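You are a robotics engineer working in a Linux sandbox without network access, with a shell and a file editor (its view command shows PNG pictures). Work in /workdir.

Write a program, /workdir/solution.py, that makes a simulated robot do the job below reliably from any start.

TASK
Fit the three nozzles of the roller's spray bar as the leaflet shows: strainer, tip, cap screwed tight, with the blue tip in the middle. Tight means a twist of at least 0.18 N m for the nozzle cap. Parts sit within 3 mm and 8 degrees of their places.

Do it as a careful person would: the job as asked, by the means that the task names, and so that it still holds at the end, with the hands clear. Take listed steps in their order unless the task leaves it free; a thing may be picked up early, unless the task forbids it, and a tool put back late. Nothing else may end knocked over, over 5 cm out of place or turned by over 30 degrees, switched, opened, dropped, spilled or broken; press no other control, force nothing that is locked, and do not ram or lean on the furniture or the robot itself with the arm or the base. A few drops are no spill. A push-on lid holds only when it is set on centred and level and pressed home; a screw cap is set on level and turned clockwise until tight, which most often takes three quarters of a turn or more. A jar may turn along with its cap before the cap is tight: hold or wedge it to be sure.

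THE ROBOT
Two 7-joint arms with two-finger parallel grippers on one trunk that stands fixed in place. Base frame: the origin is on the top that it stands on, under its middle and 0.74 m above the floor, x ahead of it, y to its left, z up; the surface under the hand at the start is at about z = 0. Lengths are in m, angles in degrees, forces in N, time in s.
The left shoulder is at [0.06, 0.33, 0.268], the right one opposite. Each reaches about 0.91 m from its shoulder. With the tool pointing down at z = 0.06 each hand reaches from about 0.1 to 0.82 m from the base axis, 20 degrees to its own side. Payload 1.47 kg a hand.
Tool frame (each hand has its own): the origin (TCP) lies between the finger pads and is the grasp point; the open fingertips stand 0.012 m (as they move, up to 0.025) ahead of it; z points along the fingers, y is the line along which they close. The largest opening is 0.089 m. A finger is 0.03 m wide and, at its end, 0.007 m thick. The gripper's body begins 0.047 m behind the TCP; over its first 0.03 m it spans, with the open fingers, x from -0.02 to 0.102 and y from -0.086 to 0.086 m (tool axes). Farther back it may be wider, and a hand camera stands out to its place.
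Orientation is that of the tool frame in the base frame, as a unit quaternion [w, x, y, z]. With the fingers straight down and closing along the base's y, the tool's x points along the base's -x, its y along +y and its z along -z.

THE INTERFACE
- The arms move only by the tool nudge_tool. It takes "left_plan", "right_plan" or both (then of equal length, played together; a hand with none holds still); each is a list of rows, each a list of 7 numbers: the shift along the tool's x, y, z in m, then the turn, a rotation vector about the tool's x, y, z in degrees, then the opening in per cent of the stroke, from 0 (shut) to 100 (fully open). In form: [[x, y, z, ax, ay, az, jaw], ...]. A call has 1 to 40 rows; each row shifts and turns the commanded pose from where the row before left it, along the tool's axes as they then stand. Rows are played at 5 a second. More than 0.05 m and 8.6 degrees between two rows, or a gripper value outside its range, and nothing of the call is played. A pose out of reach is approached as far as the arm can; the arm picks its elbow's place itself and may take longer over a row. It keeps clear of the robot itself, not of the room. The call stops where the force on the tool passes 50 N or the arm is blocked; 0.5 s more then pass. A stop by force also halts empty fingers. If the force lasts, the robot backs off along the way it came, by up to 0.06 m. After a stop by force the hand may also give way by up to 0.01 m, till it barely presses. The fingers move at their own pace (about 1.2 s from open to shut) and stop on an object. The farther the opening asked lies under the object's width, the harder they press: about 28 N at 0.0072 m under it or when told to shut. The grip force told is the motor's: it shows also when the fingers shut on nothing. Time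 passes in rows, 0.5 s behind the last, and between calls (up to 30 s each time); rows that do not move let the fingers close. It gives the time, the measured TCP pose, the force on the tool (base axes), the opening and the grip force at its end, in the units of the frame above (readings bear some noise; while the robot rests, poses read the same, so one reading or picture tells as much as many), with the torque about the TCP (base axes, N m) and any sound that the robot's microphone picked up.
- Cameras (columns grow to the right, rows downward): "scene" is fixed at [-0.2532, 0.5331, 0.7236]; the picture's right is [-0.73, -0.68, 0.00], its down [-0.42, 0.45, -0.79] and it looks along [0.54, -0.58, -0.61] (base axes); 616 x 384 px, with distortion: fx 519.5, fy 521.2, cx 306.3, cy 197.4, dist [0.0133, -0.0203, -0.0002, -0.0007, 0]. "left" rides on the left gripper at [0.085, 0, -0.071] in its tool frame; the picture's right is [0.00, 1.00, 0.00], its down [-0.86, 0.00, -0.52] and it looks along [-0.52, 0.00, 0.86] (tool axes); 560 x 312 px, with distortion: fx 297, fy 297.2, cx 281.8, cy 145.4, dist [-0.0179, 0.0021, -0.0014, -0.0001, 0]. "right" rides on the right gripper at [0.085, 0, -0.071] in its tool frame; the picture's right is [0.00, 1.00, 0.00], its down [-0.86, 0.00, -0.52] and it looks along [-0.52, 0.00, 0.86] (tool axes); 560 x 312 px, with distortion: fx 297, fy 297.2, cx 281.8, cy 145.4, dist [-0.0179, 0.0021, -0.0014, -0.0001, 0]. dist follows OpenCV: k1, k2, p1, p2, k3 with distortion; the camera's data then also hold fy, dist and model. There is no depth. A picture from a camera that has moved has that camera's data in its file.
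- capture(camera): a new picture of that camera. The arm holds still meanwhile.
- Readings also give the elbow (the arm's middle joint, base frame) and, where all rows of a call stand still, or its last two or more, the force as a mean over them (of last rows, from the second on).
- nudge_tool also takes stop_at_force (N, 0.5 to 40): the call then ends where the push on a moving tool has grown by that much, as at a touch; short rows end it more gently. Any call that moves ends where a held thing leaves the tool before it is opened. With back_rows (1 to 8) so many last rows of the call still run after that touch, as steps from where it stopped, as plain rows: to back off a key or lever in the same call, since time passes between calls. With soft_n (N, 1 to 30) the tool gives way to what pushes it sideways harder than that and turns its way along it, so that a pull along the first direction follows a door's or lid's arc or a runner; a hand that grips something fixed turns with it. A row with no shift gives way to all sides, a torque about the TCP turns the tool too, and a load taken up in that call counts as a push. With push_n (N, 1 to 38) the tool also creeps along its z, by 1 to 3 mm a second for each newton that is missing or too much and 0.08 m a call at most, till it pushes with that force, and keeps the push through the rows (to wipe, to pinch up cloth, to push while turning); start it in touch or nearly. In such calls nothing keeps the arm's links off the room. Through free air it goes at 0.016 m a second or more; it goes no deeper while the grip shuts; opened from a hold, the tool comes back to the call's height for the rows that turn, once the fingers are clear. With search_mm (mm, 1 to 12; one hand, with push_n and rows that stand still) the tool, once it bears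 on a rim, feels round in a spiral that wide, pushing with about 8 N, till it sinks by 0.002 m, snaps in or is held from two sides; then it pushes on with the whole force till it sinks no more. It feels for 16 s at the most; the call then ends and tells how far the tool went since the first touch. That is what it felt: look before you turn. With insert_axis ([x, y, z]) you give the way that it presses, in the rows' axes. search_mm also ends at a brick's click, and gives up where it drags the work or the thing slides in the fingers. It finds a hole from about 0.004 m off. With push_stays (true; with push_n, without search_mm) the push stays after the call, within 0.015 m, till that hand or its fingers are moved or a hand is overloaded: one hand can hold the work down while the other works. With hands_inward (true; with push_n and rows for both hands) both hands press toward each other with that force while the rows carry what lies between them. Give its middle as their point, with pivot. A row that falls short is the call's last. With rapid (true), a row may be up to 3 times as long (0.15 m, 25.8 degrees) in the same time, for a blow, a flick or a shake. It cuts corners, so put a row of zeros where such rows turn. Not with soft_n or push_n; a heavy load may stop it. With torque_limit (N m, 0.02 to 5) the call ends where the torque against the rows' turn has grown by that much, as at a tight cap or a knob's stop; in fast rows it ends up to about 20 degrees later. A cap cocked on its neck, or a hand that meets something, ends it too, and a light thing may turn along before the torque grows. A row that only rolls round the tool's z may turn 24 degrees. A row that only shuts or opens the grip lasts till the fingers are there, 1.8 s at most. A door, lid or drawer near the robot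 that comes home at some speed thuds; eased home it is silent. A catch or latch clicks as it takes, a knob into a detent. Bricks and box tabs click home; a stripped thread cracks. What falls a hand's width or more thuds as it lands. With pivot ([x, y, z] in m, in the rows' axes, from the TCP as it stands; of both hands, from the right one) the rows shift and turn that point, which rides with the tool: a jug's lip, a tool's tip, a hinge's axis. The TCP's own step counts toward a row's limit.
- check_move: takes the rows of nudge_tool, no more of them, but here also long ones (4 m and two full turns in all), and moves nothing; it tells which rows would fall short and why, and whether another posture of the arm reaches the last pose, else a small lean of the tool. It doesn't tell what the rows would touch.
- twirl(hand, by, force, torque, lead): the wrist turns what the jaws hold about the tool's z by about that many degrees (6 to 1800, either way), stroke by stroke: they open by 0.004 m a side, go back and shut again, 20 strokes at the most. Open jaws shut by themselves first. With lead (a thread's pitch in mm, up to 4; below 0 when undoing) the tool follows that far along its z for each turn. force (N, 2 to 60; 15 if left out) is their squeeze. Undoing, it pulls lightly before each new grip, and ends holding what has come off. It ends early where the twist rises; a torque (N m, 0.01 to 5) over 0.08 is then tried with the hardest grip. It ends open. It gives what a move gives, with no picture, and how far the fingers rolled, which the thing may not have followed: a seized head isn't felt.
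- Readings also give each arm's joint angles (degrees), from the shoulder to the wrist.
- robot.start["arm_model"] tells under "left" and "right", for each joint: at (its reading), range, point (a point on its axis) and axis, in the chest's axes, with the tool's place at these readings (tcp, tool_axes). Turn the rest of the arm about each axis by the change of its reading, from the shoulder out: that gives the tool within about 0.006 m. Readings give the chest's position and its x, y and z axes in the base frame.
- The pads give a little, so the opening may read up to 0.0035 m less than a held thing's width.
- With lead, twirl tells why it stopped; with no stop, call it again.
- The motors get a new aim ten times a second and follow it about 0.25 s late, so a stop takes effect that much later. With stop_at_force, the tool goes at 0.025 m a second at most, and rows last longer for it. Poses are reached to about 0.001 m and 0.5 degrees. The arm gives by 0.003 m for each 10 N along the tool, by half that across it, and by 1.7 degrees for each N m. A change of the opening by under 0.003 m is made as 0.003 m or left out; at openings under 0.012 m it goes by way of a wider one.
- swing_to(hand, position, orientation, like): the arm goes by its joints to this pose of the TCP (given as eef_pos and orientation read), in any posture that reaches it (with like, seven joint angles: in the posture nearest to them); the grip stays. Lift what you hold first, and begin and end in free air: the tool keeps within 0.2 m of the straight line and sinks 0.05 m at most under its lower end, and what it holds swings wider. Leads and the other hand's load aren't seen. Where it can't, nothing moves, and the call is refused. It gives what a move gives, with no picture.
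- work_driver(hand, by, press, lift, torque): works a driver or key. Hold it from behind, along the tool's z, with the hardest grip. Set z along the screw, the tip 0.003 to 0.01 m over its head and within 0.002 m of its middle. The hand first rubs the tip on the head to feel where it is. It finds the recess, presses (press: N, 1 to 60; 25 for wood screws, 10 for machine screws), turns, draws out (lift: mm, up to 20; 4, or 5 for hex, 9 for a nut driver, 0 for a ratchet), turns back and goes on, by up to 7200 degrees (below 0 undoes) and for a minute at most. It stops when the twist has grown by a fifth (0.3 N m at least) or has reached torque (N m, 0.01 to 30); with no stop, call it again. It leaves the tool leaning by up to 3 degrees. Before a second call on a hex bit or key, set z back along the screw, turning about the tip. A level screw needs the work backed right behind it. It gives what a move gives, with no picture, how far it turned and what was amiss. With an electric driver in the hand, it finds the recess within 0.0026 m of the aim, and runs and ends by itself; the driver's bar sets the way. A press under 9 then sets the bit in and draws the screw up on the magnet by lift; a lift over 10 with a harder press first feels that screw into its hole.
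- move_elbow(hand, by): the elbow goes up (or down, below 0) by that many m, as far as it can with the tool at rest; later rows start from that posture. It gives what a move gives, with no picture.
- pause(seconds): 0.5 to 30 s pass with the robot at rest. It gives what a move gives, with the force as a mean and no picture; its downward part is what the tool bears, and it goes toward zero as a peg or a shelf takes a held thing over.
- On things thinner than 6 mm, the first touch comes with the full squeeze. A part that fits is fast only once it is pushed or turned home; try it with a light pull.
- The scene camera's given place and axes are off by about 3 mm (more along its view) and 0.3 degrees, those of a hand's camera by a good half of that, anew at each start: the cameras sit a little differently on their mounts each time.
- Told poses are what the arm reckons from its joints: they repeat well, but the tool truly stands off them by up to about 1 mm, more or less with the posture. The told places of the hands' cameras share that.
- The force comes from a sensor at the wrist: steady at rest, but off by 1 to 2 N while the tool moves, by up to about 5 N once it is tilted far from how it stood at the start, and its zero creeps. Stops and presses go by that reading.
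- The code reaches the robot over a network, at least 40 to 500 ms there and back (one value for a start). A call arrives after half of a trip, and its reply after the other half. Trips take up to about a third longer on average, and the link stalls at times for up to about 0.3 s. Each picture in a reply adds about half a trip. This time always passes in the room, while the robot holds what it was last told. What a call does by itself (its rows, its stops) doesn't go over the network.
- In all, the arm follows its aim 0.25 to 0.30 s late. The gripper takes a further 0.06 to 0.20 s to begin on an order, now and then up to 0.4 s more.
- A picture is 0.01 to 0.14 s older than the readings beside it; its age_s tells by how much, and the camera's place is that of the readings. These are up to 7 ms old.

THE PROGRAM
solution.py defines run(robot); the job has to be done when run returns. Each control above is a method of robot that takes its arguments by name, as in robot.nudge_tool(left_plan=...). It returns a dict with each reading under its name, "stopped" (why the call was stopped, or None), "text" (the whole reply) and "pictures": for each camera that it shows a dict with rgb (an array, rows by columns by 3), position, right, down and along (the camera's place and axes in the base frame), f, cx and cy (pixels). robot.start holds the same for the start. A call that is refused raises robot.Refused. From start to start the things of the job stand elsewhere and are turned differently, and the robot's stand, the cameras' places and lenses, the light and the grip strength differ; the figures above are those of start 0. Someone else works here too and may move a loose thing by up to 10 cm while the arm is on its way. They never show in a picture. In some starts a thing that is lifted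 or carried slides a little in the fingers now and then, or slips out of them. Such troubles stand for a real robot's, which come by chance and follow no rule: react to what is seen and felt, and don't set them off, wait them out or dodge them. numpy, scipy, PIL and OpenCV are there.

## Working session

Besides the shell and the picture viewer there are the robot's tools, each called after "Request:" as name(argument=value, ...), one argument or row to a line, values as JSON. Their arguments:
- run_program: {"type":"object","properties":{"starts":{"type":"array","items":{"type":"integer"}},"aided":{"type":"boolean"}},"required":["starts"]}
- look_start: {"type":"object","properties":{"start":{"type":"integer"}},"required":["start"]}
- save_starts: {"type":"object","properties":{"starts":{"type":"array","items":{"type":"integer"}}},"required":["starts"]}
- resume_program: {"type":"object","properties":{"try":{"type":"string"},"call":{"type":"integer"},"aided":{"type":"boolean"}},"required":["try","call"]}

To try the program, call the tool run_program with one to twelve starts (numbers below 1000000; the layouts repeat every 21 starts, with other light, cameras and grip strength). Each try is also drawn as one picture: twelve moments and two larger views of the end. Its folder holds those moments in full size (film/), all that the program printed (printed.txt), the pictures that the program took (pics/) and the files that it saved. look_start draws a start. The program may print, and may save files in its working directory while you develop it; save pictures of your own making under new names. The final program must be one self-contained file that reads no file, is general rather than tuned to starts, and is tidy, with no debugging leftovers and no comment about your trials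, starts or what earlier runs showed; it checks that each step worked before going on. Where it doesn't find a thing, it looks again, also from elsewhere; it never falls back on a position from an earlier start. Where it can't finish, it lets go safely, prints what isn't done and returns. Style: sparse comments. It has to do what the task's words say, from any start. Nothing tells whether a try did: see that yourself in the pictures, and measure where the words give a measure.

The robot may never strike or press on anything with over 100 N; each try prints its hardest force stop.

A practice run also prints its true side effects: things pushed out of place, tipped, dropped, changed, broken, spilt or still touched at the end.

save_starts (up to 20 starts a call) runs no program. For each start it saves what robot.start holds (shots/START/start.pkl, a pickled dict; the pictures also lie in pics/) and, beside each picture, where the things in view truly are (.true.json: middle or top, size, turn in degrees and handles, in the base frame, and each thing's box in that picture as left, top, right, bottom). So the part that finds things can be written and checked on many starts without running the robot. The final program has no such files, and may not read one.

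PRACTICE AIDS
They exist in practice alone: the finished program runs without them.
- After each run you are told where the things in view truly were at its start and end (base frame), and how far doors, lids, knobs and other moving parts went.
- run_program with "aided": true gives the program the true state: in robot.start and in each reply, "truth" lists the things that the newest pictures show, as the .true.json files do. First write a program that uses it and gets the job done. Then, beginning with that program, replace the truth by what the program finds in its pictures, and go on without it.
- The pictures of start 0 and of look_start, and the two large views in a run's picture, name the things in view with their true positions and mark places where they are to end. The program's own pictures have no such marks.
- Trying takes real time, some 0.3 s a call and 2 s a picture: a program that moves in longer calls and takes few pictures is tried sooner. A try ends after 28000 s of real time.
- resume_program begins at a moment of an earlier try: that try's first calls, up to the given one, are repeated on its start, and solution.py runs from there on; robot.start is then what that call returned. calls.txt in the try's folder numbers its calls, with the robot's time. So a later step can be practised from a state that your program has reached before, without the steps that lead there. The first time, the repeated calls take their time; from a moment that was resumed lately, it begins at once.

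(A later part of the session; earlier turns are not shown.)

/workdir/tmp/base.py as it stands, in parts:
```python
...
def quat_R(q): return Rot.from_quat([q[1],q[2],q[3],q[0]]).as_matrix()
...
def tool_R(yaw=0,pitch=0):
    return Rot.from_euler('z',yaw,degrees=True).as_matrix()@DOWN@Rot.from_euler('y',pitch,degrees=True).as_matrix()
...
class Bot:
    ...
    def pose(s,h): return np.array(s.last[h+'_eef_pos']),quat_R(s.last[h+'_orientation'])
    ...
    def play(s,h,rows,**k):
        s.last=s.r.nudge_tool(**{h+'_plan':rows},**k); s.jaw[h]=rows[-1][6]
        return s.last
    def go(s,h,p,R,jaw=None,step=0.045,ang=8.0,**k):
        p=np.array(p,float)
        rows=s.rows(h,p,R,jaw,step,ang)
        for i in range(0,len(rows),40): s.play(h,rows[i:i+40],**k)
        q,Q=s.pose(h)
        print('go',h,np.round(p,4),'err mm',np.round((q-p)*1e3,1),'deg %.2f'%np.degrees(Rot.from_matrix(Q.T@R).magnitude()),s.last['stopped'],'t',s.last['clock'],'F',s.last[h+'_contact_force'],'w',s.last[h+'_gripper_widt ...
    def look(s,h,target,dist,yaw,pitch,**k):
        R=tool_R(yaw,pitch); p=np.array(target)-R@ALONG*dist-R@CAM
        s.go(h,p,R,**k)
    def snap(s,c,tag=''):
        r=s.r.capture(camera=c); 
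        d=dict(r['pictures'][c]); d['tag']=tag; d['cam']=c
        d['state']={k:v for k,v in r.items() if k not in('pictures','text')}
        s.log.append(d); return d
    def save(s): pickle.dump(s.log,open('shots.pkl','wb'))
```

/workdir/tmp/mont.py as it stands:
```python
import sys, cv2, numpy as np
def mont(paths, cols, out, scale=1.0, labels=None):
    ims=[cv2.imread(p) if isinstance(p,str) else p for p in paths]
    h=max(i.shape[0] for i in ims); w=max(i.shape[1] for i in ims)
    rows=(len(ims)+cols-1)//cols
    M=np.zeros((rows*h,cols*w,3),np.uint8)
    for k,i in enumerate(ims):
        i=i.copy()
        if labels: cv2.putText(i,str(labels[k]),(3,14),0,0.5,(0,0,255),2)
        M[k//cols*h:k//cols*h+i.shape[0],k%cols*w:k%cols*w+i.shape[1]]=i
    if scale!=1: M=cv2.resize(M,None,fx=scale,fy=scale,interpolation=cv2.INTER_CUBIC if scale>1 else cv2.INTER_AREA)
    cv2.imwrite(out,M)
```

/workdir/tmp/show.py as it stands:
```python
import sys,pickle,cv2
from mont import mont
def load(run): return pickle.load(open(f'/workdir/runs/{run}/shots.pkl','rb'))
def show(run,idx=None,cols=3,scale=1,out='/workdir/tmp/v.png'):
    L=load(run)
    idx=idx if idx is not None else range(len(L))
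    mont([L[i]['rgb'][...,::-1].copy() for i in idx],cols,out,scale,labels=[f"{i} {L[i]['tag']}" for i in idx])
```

View /workdir/tmp/v0.png

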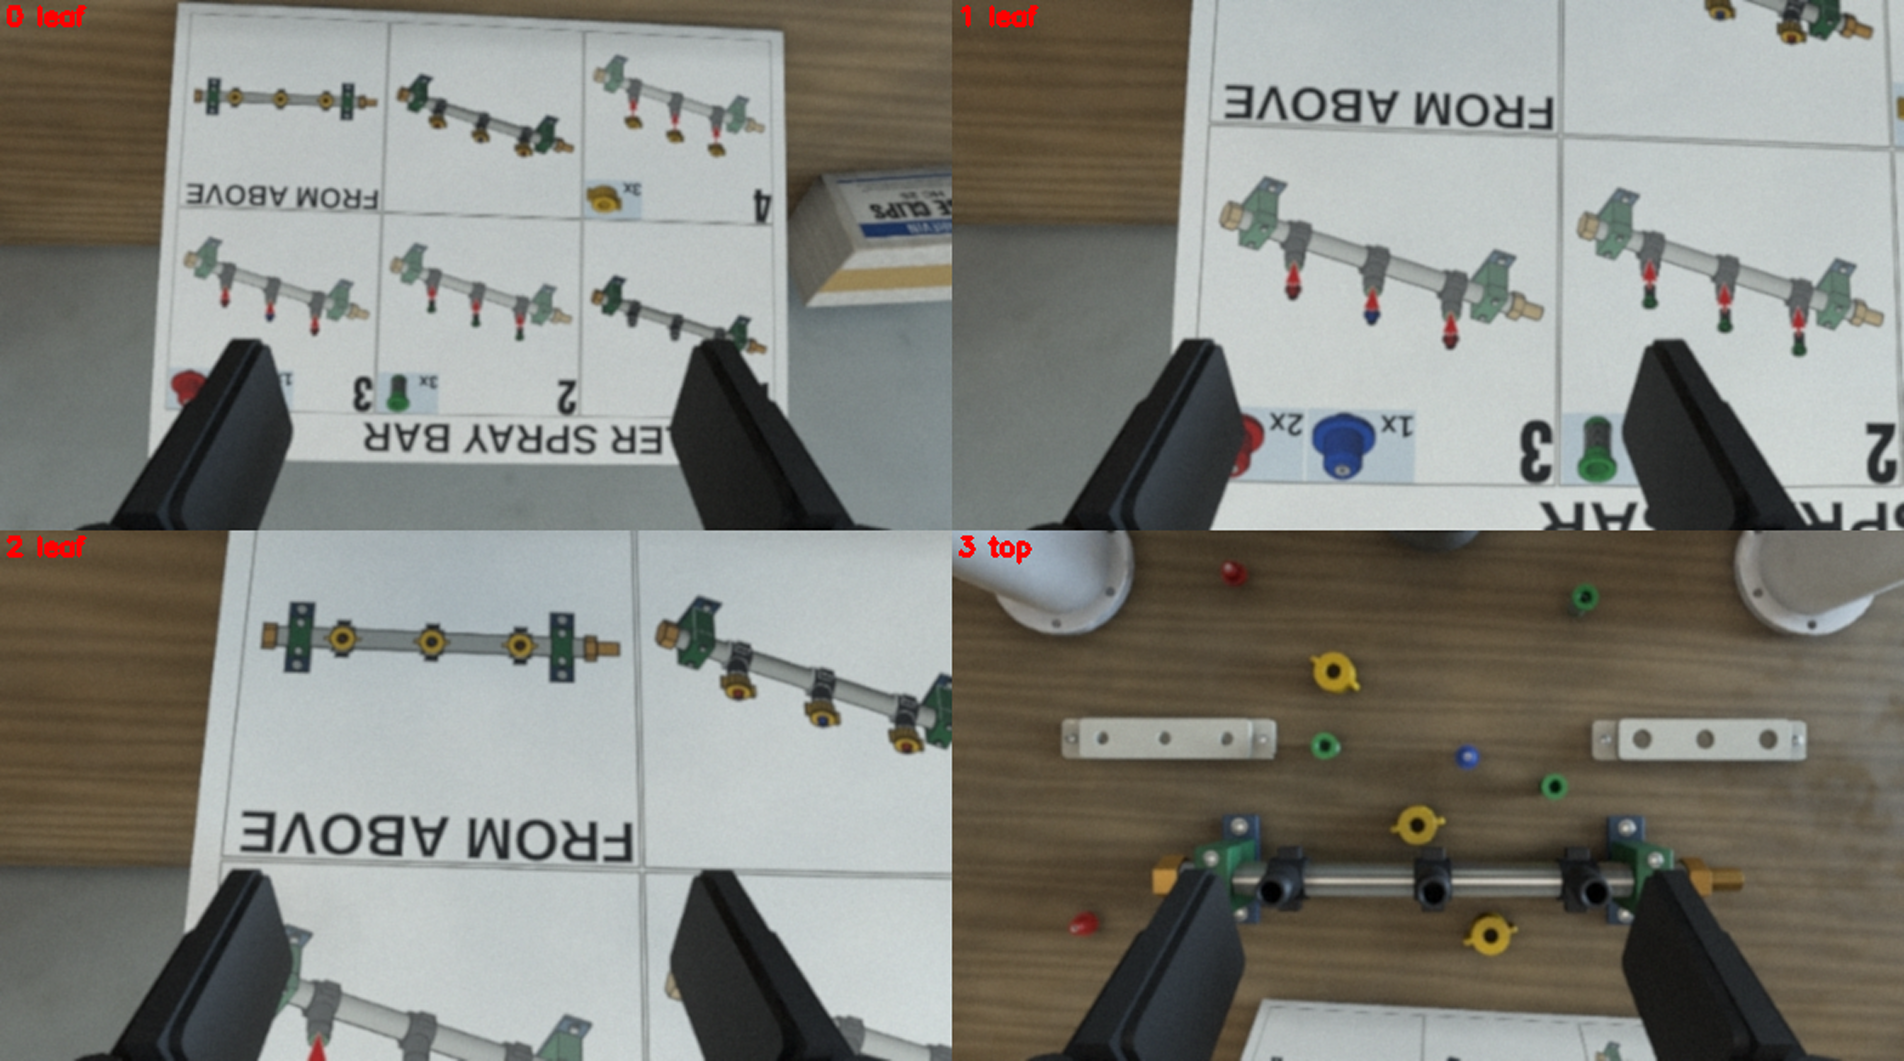

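View /workdir/tmp/v1.png

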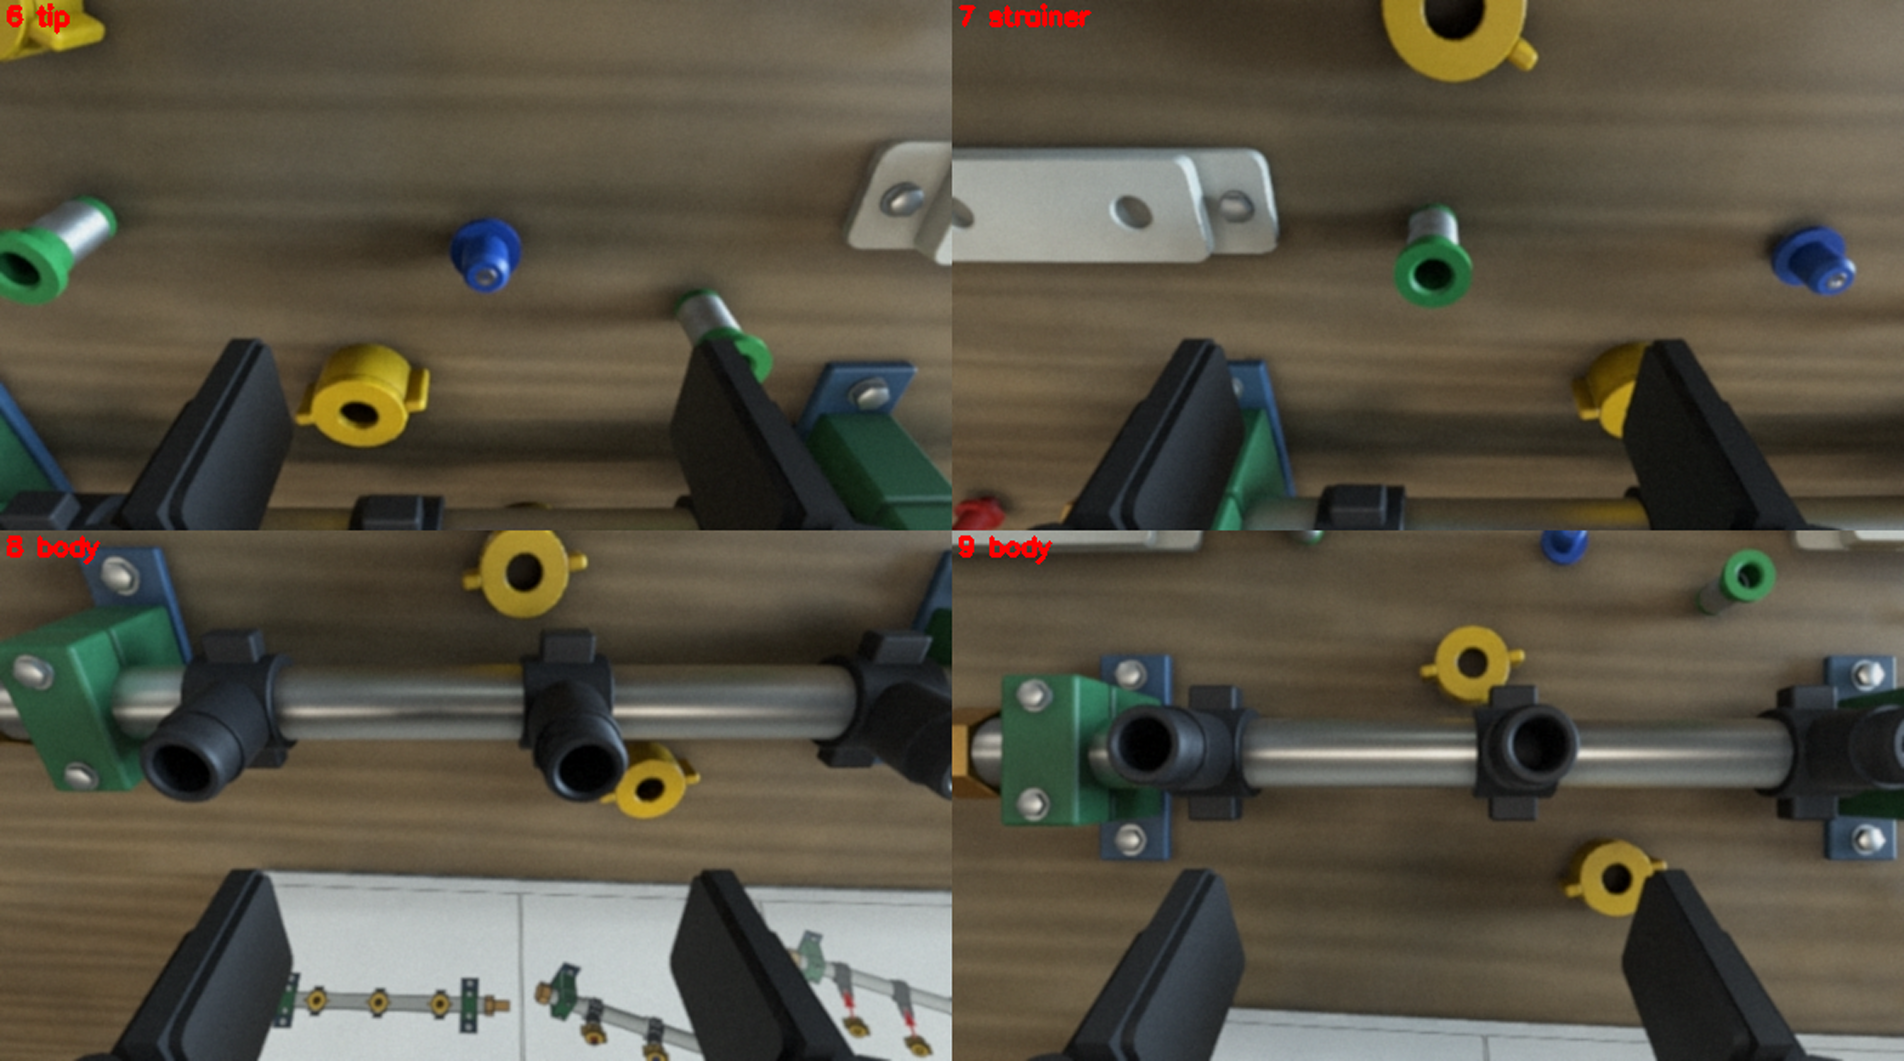

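```bash
cd /workdir; cat > tmp/e2.py <<'E'
def run(robot):
    b=Bot(robot)
    h='right'
    b.go('left',[0.3,0.42,0.35],tool_R(0,0))
    # command semantics
    b.go(h,[0.42,-0.42,0.2],tool_R(0,0))
    for i in range(3):
        b.last=robot.pause(seconds=0.5); print('pause',b.pose(h)[0],b.last[h+'_orientation'])
    for i in range(3):
        b.play(h,[[0,0,0,0,0,0,100]]); print('zero',b.pose(h)[0],b.last[h+'_orientation'])
    for i in range(6):
        b.play(h,[[0.0003,0,0,0,0,0,100]]); print('small',b.pose(h)[0],b.last[h+'_orientation'])
    for i in range(6):
        b.play(h,[[0,0.04*(-1)**i,0,0,0,0,100]]); print('big',b.pose(h)[0],b.last[h+'_orientation'])
    # fingertip reach
    for jaw in (100,70,50,37,24,14,0):
        b.go(h,[0.45,-0.42,0.04],tool_R(0,0),jaw=jaw)
        b.play(h,[[0,0,0,0,0,0,jaw]])
        b.snap(h,'jaw%d'%jaw)
        b.play(h,[[0,0,0.001,0,0,0,jaw]]*35,stop_at_force=3)
        print('touch',jaw,b.last[h+'_gripper_width'],b.pose(h)[0],b.last[h+'_contact_force'],b.last['stopped'],b.last['clock'])
    print(b.last['text'])
    b.go(h,[0.45,-0.42,0.1],tool_R(0,0),jaw=100)
    t=[0.378,-0.3065,0.01]
    for pitch in (0,-20,-35,-45):
        b.look(h,t,0.15,75,pitch); b.snap(h,'tip')
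    b.go(h,[0.33,-0.38,0.2],tool_R(75,-45))
    # bar from the end and the side
    b.look(h,[0.34,-0.1,0.07],0.22,75,-45); b.snap(h,'bar')
    b.go(h,[0.3,-0.3,0.25],tool_R(0,0))
    for yaw in (0,60,120,170):
        b.look(h,[0.34,-0.01,0.06],0.3,yaw,0); b.snap(h,'bar')
    b.look(h,[0.0,0,0.08],0.45,170,-15); b.snap(h,'post')
    b.look(h,[0.0,0,0.25],0.45,170,-35); b.snap(h,'post')
    b.look(h,[0.0,0,0.08],0.35,140,-15); b.snap(h,'post')
    b.save()
E
cat tmp/base.py tmp/e2.py > solution.py
```

```text
(no output)
```

Request:
run_program(
  starts=[0],
)

```text
start 0: the program ran to its end; ended at 93 s after 75 calls; force stops 0; side effects: none; picture: runs/005_start0/film.png
truly, at the start (base frame, m): nozzle strainer middle [0.256, 0.1, 0.016], turned -150.0 degrees; red spray tip middle [0.071, -0.175, 0.011], turned -18.0 degrees; nozzle strainer middle [0.222, -0.09, 0.016], turned -124.0 degrees; blue spray tip middle [0.231, 0.029, 0.011], turned 2.0 degrees; nozzle strainer middle [0.099, 0.126, 0.016], turned -104.0 degrees; red spray tip middle [0.378, -0.306, 0.011], turned -60.0 degrees; nozzle cap middle [0.383, 0.049, 0.009], turned -75.0 degrees; nozzle cap middle [0.289, -0.013, 0.009], turned 100.0 degrees; nozzle cap middle [0.158, -0.085, 0.009], turned 57.0 degrees; spray bar leaflet middle [0.551, 0.056, 0.133], turned -93.0 degrees; hose clips box middle [0.665, 0.47, 0.045], turned -84.0 degrees
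truly, at the end (base frame, m): nozzle strainer middle [0.256, 0.1, 0.016], turned -150.0 degrees; red spray tip middle [0.071, -0.175, 0.011], turned -18.0 degrees; nozzle strainer middle [0.222, -0.09, 0.016], turned -124.0 degrees; blue spray tip middle [0.231, 0.029, 0.011], turned 2.0 degrees; nozzle strainer middle [0.099, 0.126, 0.016], turned -104.0 degrees; red spray tip middle [0.378, -0.306, 0.011], turned -60.0 degrees; nozzle cap middle [0.383, 0.049, 0.009], turned -75.0 degrees; nozzle cap middle [0.289, -0.013, 0.009], turned 100.0 degrees; nozzle cap middle [0.158, -0.085, 0.009], turned 57.0 degrees
s far along as the tool got
go right [ 0.45 -0.42  0.1 ] err mm [-0.3 -0.2  0.2] deg 0.16 None t 69.7 F [-0.2, 0.1, -0.2] w 0.0552 [76.2, -31.1, -88.0, 139.0, -42.0, 50.6, -161.9] []
go right [ 0.3799 -0.2993  0.0674] err mm [ 23.8 -40.9  11. ] deg 25.46 None t 72.6 F [0.1, -0.4, -0.3] w 0.0889 [89.2, -104.2, -76.5, 146.0, -86.9, 109.1, -175.4] []
go right [ 0.3747 -0.3187  0.0665] err mm [ 27.5 -21.3  11.8] deg 32.12 None t 73.8 F [0.1, -0.3, -0.2] w 0.0889 [90.1, -108.8, -75.4, 146.3, -88.8, 113.4, -175.2] []
go right [ 0.3711 -0.3324  0.0613] err mm [31.  -7.2 17.2] deg 42.72 None t 75.0 F [0.1, -0.5, 0.0] w 0.0889 [92.1, -115.6, -73.4, 146.2, -91.5, 119.7, -175.3] []
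go right [ 0.3689 -0.3406  0.0559] err mm [33.3  2.3 21.4] deg 50.65 None t 76.8 F [0.0, -0.3, -0.2] w 0.0889 [91.7, -115.8, -73.8, 146.6, -91.9, 119.3, -175.4] []
go right [ 0.33 -0.38  0.2 ] err mm [  71.4   42.5 -120.7] deg 50.65 None t 77.8 F [-0.1, -0.5, -0.4] w 0.0889 [91.9, -115.6, -73.4, 146.7, -91.4, 119.4, -175.1] []
go right [ 0.3133 -0.1998  0.1326] err mm [  85.7 -133.4  -51.6] deg 49.15 None t 78.8 F [0.0, -0.3, -0.2] w 0.0889 [91.1, -116.3, -73.5, 147.5, -91.1, 118.6, -175.6] []
go right [ 0.3  -0.3   0.25] err mm [-0.6  0.7  0. ] deg 0.23 None t 81.0 F [0.0, -0.2, -0.3] w 0.0889 [86.6, -83.7, -42.7, 146.6, -45.1, 108.1, -116.4] []
go right [ 0.2699 -0.01    0.2458] err mm [-0.1  0.7  0. ] deg 0.26 None t 83.2 F [-0.2, -0.7, -0.1] w 0.0889 [130.7, -40.8, -59.7, 129.1, -35.1, 77.3, -92.7] []
go right [ 0.305  -0.0707  0.2458] err mm [ 0.1 -0.7 -0.2] deg 0.43 None t 85.6 F [-0.1, 0.0, -0.2] w 0.0889 [129.5, -61.4, -58.1, 132.2, -48.5, 91.1, -149.8] []
go right [ 0.375  -0.0707  0.2458] err mm [-21.7   0.    0.6] deg 18.23 None t 87.9 F [0.0, -0.3, -0.2] w 0.0889 [175.4, -113.3, -32.9, 120.4, -84.1, 149.7, -175.3] []
go right [ 0.409  -0.0222  0.2458] err mm [-55.8 -48.6   0.8] deg 68.23 None t 88.9 F [0.0, -0.6, -0.2] w 0.0889 [175.4, -113.1, -33.0, 120.4, -84.1, 149.7, -175.2] []
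go right [ 0.2205 -0.0389  0.3453] err mm [132.7 -31.9 -98.7] deg 69.64 None t 90.0 F [-0.1, -0.5, -0.2] w 0.0889 [175.4, -113.1, -33.0, 120.4, -84.1, 149.7, -175.2] []
go right [ 0.2966 -0.0523  0.4227] err mm [  56.6  -18.5 -176.1] deg 75.65 None t 91.0 F [0.0, -0.5, -0.2] w 0.0889 [175.4, -113.1, -33.0, 120.4, -84.1, 149.7, -175.2] []
go right [ 0.1163 -0.0976  0.276 ] err mm [-0.4 -1.6 -0.2] deg 0.16 None t 93.0 F [-0.2, -0.2, -0.2] w 0.0889 [173.2, -110.7, -32.3, 145.1, -50.0, 123.1, -175.1] []
```

```bash
cd /workdir/runs/005_start0; head -c 6500 printed.txt; cd /workdir/tmp; python3 -c "
from show import *
show('005_start0',range(0,20),4,0.85,'v0.png')"
```

```text
go left [0.3  0.42 0.35] err mm [-1.  -0.2  0.4] deg 0.28 None t 1.8 F [-0.2, 0.2, 0.6] w 0.0889 [57.9, -68.2, -35.5, 129.0, -35.1, 110.4, -151.0] []
go right [ 0.42 -0.42  0.2 ] err mm [-0.6 -0.5 -0.3] deg 0.16 None t 4.2 F [-0.1, 0.2, 0.0] w 0.0889 [39.1, -26.7, -48.8, 138.5, -22.4, 61.8, -175.5] []
pause [ 0.4196 -0.4201  0.2   ] [0.001, 0.0, 1.0, 0.0]
pause [ 0.4196 -0.4201  0.2   ] [0.001, 0.0, 1.0, 0.0]
pause [ 0.4196 -0.4201  0.2   ] [0.001, 0.0, 1.0, 0.0]
zero [ 0.4196 -0.4201  0.2   ] [0.001, 0.0, 1.0, 0.0]
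zero [ 0.4196 -0.4201  0.2   ] [0.001, 0.0, 1.0, 0.0]
zero [ 0.4196 -0.4201  0.2   ] [0.001, 0.0, 1.0, 0.0]
small [ 0.4195 -0.4201  0.2   ] [0.001, 0.0, 1.0, 0.0]
small [ 0.4197 -0.4199  0.2002] [0.001, -0.001, 1.0, 0.0]
small [ 0.4193 -0.4203  0.2002] [0.001, 0.001, 1.0, 0.0]
small [ 0.4189 -0.4204  0.1999] [0.0, -0.001, 1.0, 0.0]
small [ 0.4191 -0.4205  0.2001] [0.001, 0.0, 1.0, 0.0]
small [ 0.4177 -0.42    0.2   ] [0.001, 0.0, 1.0, 0.0]
big [ 0.4179 -0.3799  0.1999] [0.001, 0.0, 1.0, -0.001]
big [ 0.4177 -0.4201  0.2002] [0.001, -0.001, 1.0, 0.001]
big [ 0.4179 -0.3796  0.2   ] [0.001, 0.0, 1.0, -0.002]
big [ 0.4181 -0.4201  0.2001] [0.001, -0.001, 1.0, 0.002]
big [ 0.4176 -0.3795  0.1999] [0.0, 0.0, 1.0, -0.001]
big [ 0.4182 -0.4202  0.1997] [0.001, -0.001, 1.0, 0.001]
go right [ 0.45 -0.42  0.04] err mm [-0.6 -0.2  0.6] deg 0.26 None t 21.9 F [0.1, -0.1, 0.1] w 0.0889 [91.3, -30.4, -107.1, 140.1, -47.8, 41.0, -158.5] []
touch 100 0.0889 [ 0.4497 -0.4201  0.0127] [0.1, -0.3, 0.1] stopped in row 30 (right hand): the force on the tool changed by as much as was asked; the commanded pose now lies on the row's line, as far along as the tool got 29.8
go right [ 0.45 -0.42  0.04] err mm [ 0.2 -0.4 -0.2] deg 0.16 None t 31.1 F [0.0, 0.1, -0.2] w 0.062 [91.3, -31.0, -107.1, 139.9, -48.6, 41.3, -158.0] []
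touch 70 0.062 [ 0.4503 -0.4202  0.0212] [-0.5, -0.4, 0.9] stopped in row 21 (right hand): the force on the tool changed by as much as was asked; the commanded pose now lies on the row's line, as far along as the tool got 37.0
go right [ 0.45 -0.42  0.04] err mm [-0.9 -0.5 -0.2] deg 0.34 None t 38.4 F [0.0, -0.2, -0.2] w 0.044 [90.3, -31.4, -106.6, 140.3, -49.1, 40.9, -157.9] []
touch 50 0.044 [ 0.4496 -0.4197  0.0243] [0.1, -0.2, -0.1] stopped in row 17 (right hand): the force on the tool changed by as much as was asked; the commanded pose now lies on the row's line, as far along as the tool got 43.5
go right [ 0.45 -0.42  0.04] err mm [-0.2 -0.3 -0.5] deg 0.20 None t 44.9 F [0.2, -0.2, 0.0] w 0.0328 [90.9, -31.7, -106.7, 139.9, -49.4, 41.7, -157.4] []
touch 37 0.0328 [ 0.45   -0.4202  0.0251] [-0.1, -0.4, 0.5] stopped in row 17 (right hand): the force on the tool changed by as much as was asked; the commanded pose now lies on the row's line, as far along as the tool got 50.0
go right [ 0.45 -0.42  0.04] err mm [ 0.1 -0.3  0.1] deg 0.20 None t 51.3 F [0.2, -0.4, -0.1] w 0.0209 [90.7, -32.0, -106.5, 139.8, -49.6, 42.0, -157.2] []
touch 24 0.0209 [ 0.4502 -0.4202  0.0258] [0.3, -0.6, 0.4] stopped in row 16 (right hand): the force on the tool changed by as much as was asked; the commanded pose now lies on the row's line, as far along as the tool got 56.2
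go right [ 0.45 -0.42  0.04] err mm [-0.3  0.5 -0.1] deg 0.16 None t 57.1 F [0.0, -0.2, -0.3] w 0.0121 [90.5, -32.2, -106.2, 139.9, -49.9, 42.1, -157.0] []
touch 14 0.0121 [ 0.4499 -0.4199  0.0257] [-0.4, -0.3, 0.2] stopped in row 16 (right hand): the force on the tool changed by as much as was asked; the commanded pose now lies on the row's line, as far along as the tool got 62.0
go right [ 0.45 -0.42  0.04] err mm [ 0.1 -0.1 -0.6] deg 0.49 None t 63.4 F [0.0, -0.4, 0.0] w 0.0 [90.3, -32.8, -106.2, 139.9, -50.5, 42.1, -157.3] []
touch 0 0.0 [ 0.45   -0.4197  0.0246] [0.1, -0.4, 0.4] stopped in row 17 (right hand): the force on the tool changed by as much as was asked; the commanded pose now lies on the row's line, as far along as the tool got 68.6
clock: 68.6
left_eef_pos: [0.2997, 0.4195, 0.35]
left_orientation: [0.0, 0.001, 1.0, 0.0]
left_contact_force: [0.1, -0.3, 0.4]
left_moment: [0.05, 0.02, 0.0]
left_gripper_width: 0.0889
left_grasp_force: 0.1
left_joint angles: [57.9, -67.9, -35.5, 129.0, -35.1, 110.4, -151.0]
left_elbow: [-0.0498, 0.5628, 0.418]
right_eef_pos: [0.45, -0.4197, 0.0246]
right_orientation: [0.001, -0.004, 1.0, 0.001]
right_contact_force: [0.1, -0.4, 0.4]
right_moment: [0.03, 0.03, 0.01]
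right_gripper_width: 0.0
right_grasp_force: 22.1
right_joint angles: [93.5, -34.1, -110.3, 139.6, -53.4, 40.8, -155.4]
right_elbow: [0.12, -0.5059, 0.5001]
right joints allow a turn about the tool's z of: [360.0, -30.0]
chest position: [-0.0, -0.0, 0.268]
chest axes: [[1.0, 0.0, 0.0], [0.0, 1.0, 0.0], [0.0, 0.0, 1.0]]
stopped in row 17 (right hand): the force on the tool changed by as much as was asked; the commanded pose now lies on the row's line, as far along as the tool got
go right [ 0.45 -0.42  0.1 ] err mm [-0.3 -0.2  0.2] deg 0.16 None t 69.7 F [-0.2, 0.1, -0.2] w 0.0552 [76.2, -31.1, -88.0, 139.0, -42.0, 50.6, -161.9] []
go right [ 0.3799 -0.2993  0.0674] err mm [ 23.8 -40.9  11. ] deg 25.46 None t 72.6 F [0.1, -0.4, -0.3] w 0.0889 [89.2, -104.2, -76.5, 146.0, -86.9, 109.1, -175.4] []
go right [ 0.3747 -0.3187  0.0665] err mm [ 27.5 -21.3  11.8] deg 32.12 None t 73.8 F [0.1, -0.3, -0.2] w 0.0889 [90.1, -108.8, -75.4, 146.3, -88.8, 113.4, -175.2] []
go right [ 0.3711 -0.3324  0.0613] err mm [31.  -7.2 17.2] deg 42.72 None t 75.0 F [0.1, -0.5, 0.0] w 0.0889 [92.1, -115.6, -73.4, 146.2, -91.5, 119.7, -175.3] []
go right [ 0.3689 -0.3406  0.0559] err mm [33.3  2.3 21.4] deg 50.65 None t 76.8 F [0.0, -0.3, -0.2] w 0.0889 [91.7, -115.8, -73.8, 146.6, -91.9, 119.3, -175.4] []
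go right [ 0.33 -0.38  0.2 ] err mm [  71.4   42.5 -120.7] deg 50.65 None t 77.8 F [-0.1, -0.5, -0.4] w 0.0889 [91.9, -115.6, -73.4, 146.7, -91.4, 119.4, -175.1] []
go right [ 0.3133 -0.1998  0.1326] err mm [  85.7 -133.4  -51.6] deg 49.15 None t 78.8 F [0.0, -0.3, -0.2] w 0.0889 [91.1, -116.3, -73.5, 147.5, -91.1, 118.6, -175.6] []
go right [ 0.3  -0.3   0.25] err mm [-0.6  0.7  0. ] deg 0.23 None t 81.0 F [0.0, -0.2, -0.3] w 0.0889 [86.6, -83.7, -42.7, 146.6, -45.1, 108.1, -116.4] []
go right [ 0.2699 -0.01    0.2458] err mm [-0.1  0.7  0. ] deg 0.26 None t 83.2 F [-0.2, -0.7, -0.1] w 0.0889 [130.7, -40.8, -59.7, 129.1, -35.1, 77.3, -92.7] []
go right [ 0.305  -0.0707  0.2458] err mm [ 0.1 -0.7 -0.2] deg 0.43 None t 85.6 F [-0.1, 0.0, -0.2] wTraceback (most recent call last):
  File "<string>", line 3, in <module>
    show('005_start0',range(0,20),4,0.85,'v0.png')
    ~~~~^^^^^^^^^^^^^^^^^^^^^^^^^^^^^^^^^^^^^^^^^^
  File "/workdir/tmp/show.py", line 7, in show
    mont([L[i]['rgb'][...,::-1].copy() for i in idx],cols,out,scale,labels=[f"{i} {L[i]['tag']}" for i in idx])
          ~^^^
IndexError: list index out of range
```

View /workdir/tmp/v0.png

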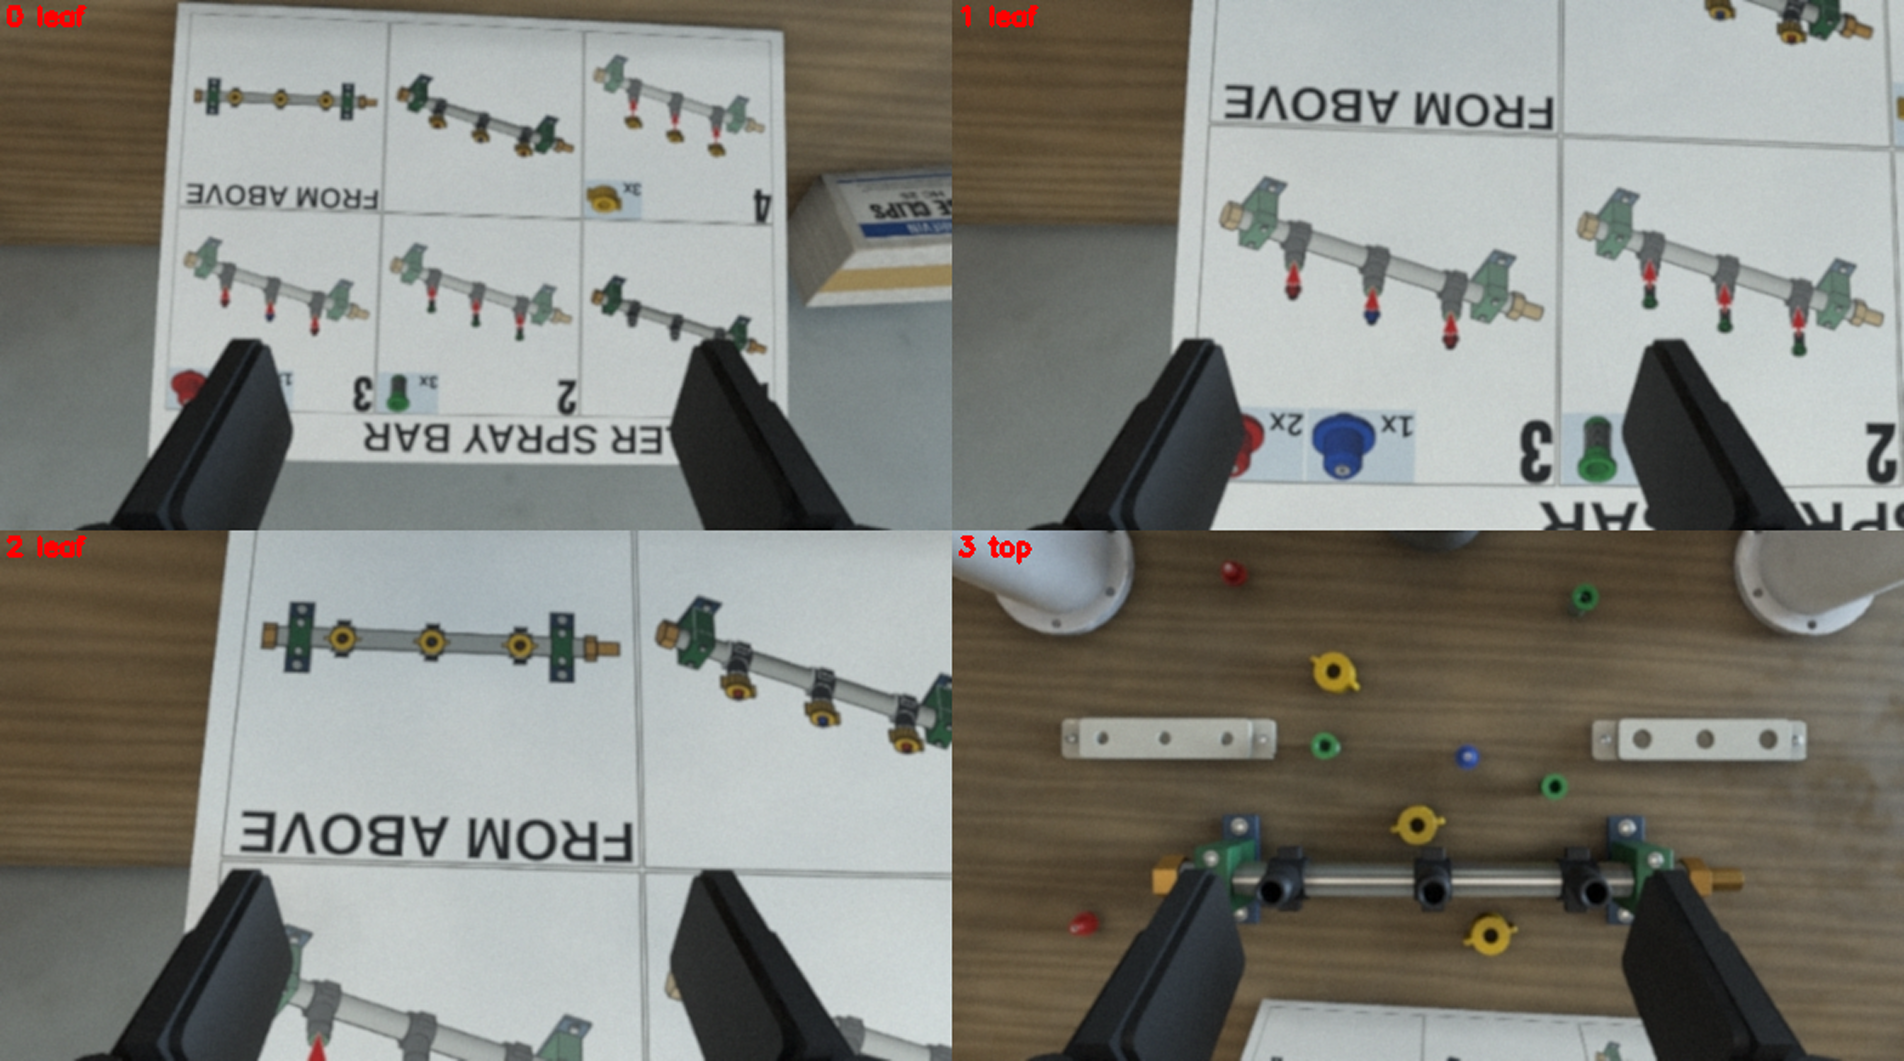

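```bash
cd /workdir/tmp; python3 -c "
from show import *
show('005_start0',None,4,0.85,'v0.png')"
```

```text
(no output)
```

View /workdir/tmp/v0.png

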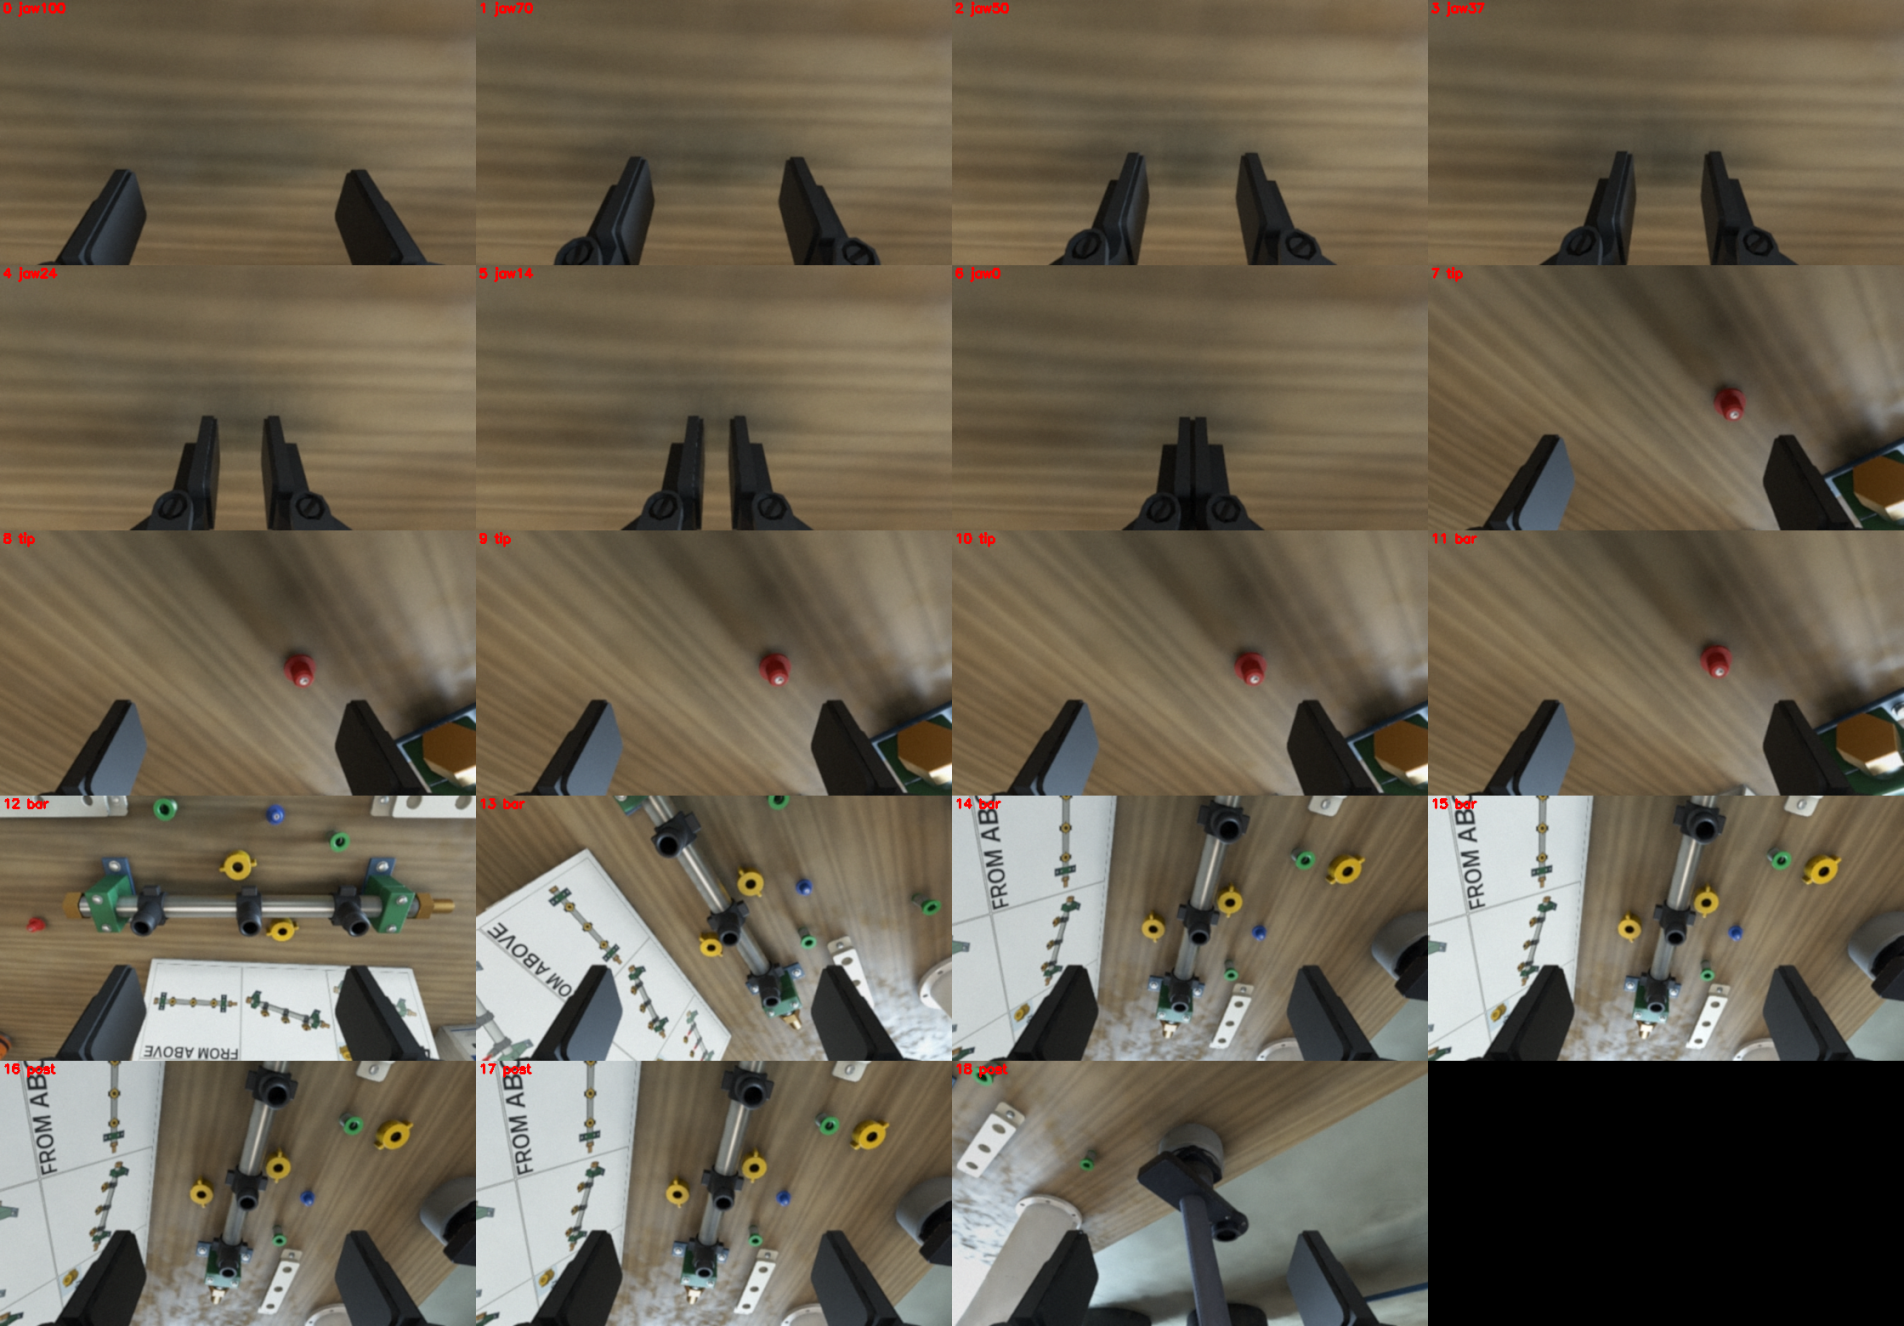

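```bash
cd /workdir; cat > tmp/kin.py <<'E'
def rodrigues(axis, angle):
    K=np.array([[0,-axis[2],axis[1]],[axis[2],0,-axis[0]],[-axis[1],axis[0],0]])
    return np.eye(3)+np.sin(angle)[:,None,None]*K+(1-np.cos(angle))[:,None,None]*(K@K)
class Chain:
    def __init__(s,model,chest):
        s.at=np.array(model['at']); s.range=np.array(model['range'])
        s.point=np.array(model['point'])+chest
        ax=np.array(model['axis']); s.axis=ax/np.linalg.norm(ax,axis=1)[:,None]
        s.tcp=np.array(model['tcp'])+chest
        s.R=Rot.from_matrix(np.array(model['tool_axes']).T).as_matrix()
    def fk(s,q):
        q=np.atleast_2d(q); n=len(q)
        R=np.tile(np.eye(3),(n,1,1)); t=np.zeros((n,3)); P=[];A=[]
        for j in range(7):
            P.append(R@s.point[j]+t); A.append(R@s.axis[j])
            R=R@rodrigues(s.axis[j],np.radians(q[:,j]-s.at[j]))
            t=P[-1]-R@s.point[j]
        return R@s.tcp+t,R@s.R,np.stack(P,1),np.stack(A,1)
    def ik(s,p,R,q0,iters=40):
        q=np.array(np.atleast_2d(q0),float)
        free=[0,1,3,4,5,6]
        for _ in range(iters):
            x,X,P,A=s.fk(q)
            e=np.concatenate([p-x,0.25*Rot.from_matrix(R@X.transpose(0,2,1)).as_rotvec()],1)
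            J=np.concatenate([np.cross(A,x[:,None]-P),0.25*A],2)[:,free]
            dq=np.linalg.solve(J@J.transpose(0,2,1)+1e-4*np.eye(6),(J@e[...,None]))[...,0]
            q[:,free]+=np.degrees(dq*np.minimum(1,0.4/np.abs(dq).max(1,keepdims=True).clip(1e-9)))
        q=np.where(q<-180,q+360,q); q=np.where(q>181,q-360,q)
        return q,np.linalg.norm(e,axis=1)
    def seed(s,p,R,q3=0):
        w=p-R[:,2]*0.25-s.point[0]
        az=np.degrees(np.arctan2(w[1],w[0]))*s.axis[0][2]
        q=np.array([az,0,q3,120,0,60,0.])
        X=s.fk(q)[1][0]
        d=X.T@R; q[6]=np.degrees(np.arctan2(d[1,0]-d[0,1],d[0,0]+d[1,1]))*np.sign(s.axis[6]@s.R[:,2])
        return q
E
cat > tmp/t1.py <<'E'
exec(open('/workdir/tmp/base.py').read()); exec(open('/workdir/tmp/kin.py').read())
np.set_printoptions(precision=4,suppress=True,linewidth=200)
for s in (0,1,5):
  d=pickle.load(open(f'/workdir/shots/{s}/start.pkl','rb'))
  for h in ('left','right'):
    c=Chain(d['arm_model'][h],np.array(d['chest position']))
    x,X,P,A=c.fk(np.zeros(7)); print(h,x,'\n',np.c_[P[0],A[0]].round(3)) if s==0 else None
    print(X[0].round(2).tolist())
d=pickle.load(open(f'/workdir/shots/0/start.pkl','rb'))
c=Chain(d['arm_model']['right'],np.array(d['chest position']))
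for L in pickle.load(open('/workdir/runs/005_start0/shots.pkl','rb'))[6:]:
    st=L['state']; x,X,P,A=c.fk(st['right_joint angles']); print(x-st['right_eef_pos'],np.degrees(Rot.from_matrix(X[0].T@quat_R(st['right_orientation'])).magnitude()),P[0,3]-st['right_elbow'])
for h in ('left','right'):
  c=Chain(d['arm_model'][h],np.array(d['chest position']))
  for p in ([.35,0,.12],[.1,.126,.03],[.071,-.175,.03],[.062,-.221,.03],[.6,.45,0.03],[.5,-.3,.12]):
    p=np.array(p);R=tool_R(-90); print(h,p,*c.ik(p,R,c.seed(p,R)))
for s in range(21):
  d=pickle.load(open(f'/workdir/shots/{s}/start.pkl','rb')); print(s,d['left_eef_pos'],d['left_orientation'],d['left_joint angles'],d['right_eef_pos'],d['right_orientation'],d['right_joint angles'])
E
python3 tmp/t1.py
```

```text
left [[-0.0411  0.3299  1.1503]] 
 [[ 0.06   0.33   0.268  0.     0.    -1.   ]
 [ 0.06   0.33   0.268  0.     1.     0.   ]
 [ 0.06   0.33   0.561  0.    -0.    -1.   ]
 [ 0.113  0.33   0.561  0.     1.     0.   ]
 [ 0.035  0.33   0.903  0.    -0.    -1.   ]
 [ 0.035  0.33   0.903  0.     1.    -0.   ]
 [-0.041  0.33   1.     0.     0.    -1.   ]]
[[-1.0, -0.0, -0.0], [0.0, -1.0, -0.0], [-0.0, -0.0, 1.0]]
right [[-0.0409 -0.3301  1.1503]] 
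 [[ 0.06  -0.33   0.268  0.     0.     1.   ]
 [ 0.06  -0.33   0.268 -0.     1.     0.   ]
 [ 0.06  -0.33   0.561  0.     0.     1.   ]
 [ 0.113 -0.33   0.561  0.     1.    -0.   ]
 [ 0.035 -0.33   0.904 -0.     0.     1.   ]
 [ 0.035 -0.33   0.904  0.     1.    -0.   ]
 [-0.041 -0.33   1.001 -0.     0.     1.   ]]
[[-1.0, -0.0, -0.0], [0.0, -1.0, 0.0], [-0.0, 0.0, 1.0]]
[[-1.0, 0.0, -0.0], [-0.0, -1.0, 0.0], [-0.0, 0.0, 1.0]]
[[-1.0, 0.0, 0.0], [-0.0, -1.0, 0.0], [0.0, 0.0, 1.0]]
[[-1.0, 0.0, -0.0], [-0.0, -1.0, 0.0], [-0.0, 0.0, 1.0]]
[[-1.0, -0.0, 0.0], [0.0, -1.0, -0.0], [0.0, -0.0, 1.0]]Traceback (most recent call last):
  File "/workdir/tmp/t1.py", line 12, in <module>
    st=L['state']; x,X,P,A=c.fk(st['right_joint angles']); print(x-st['right_eef_pos'],np.degrees(Rot.from_matrix(X[0].T@quat_R(st['right_orientation'])).magnitude()),P[0,3]-st['right_elbow'])
                                ~~^^^^^^^^^^^^^^^^^^^^^^
KeyError: 'right_joint angles'
```

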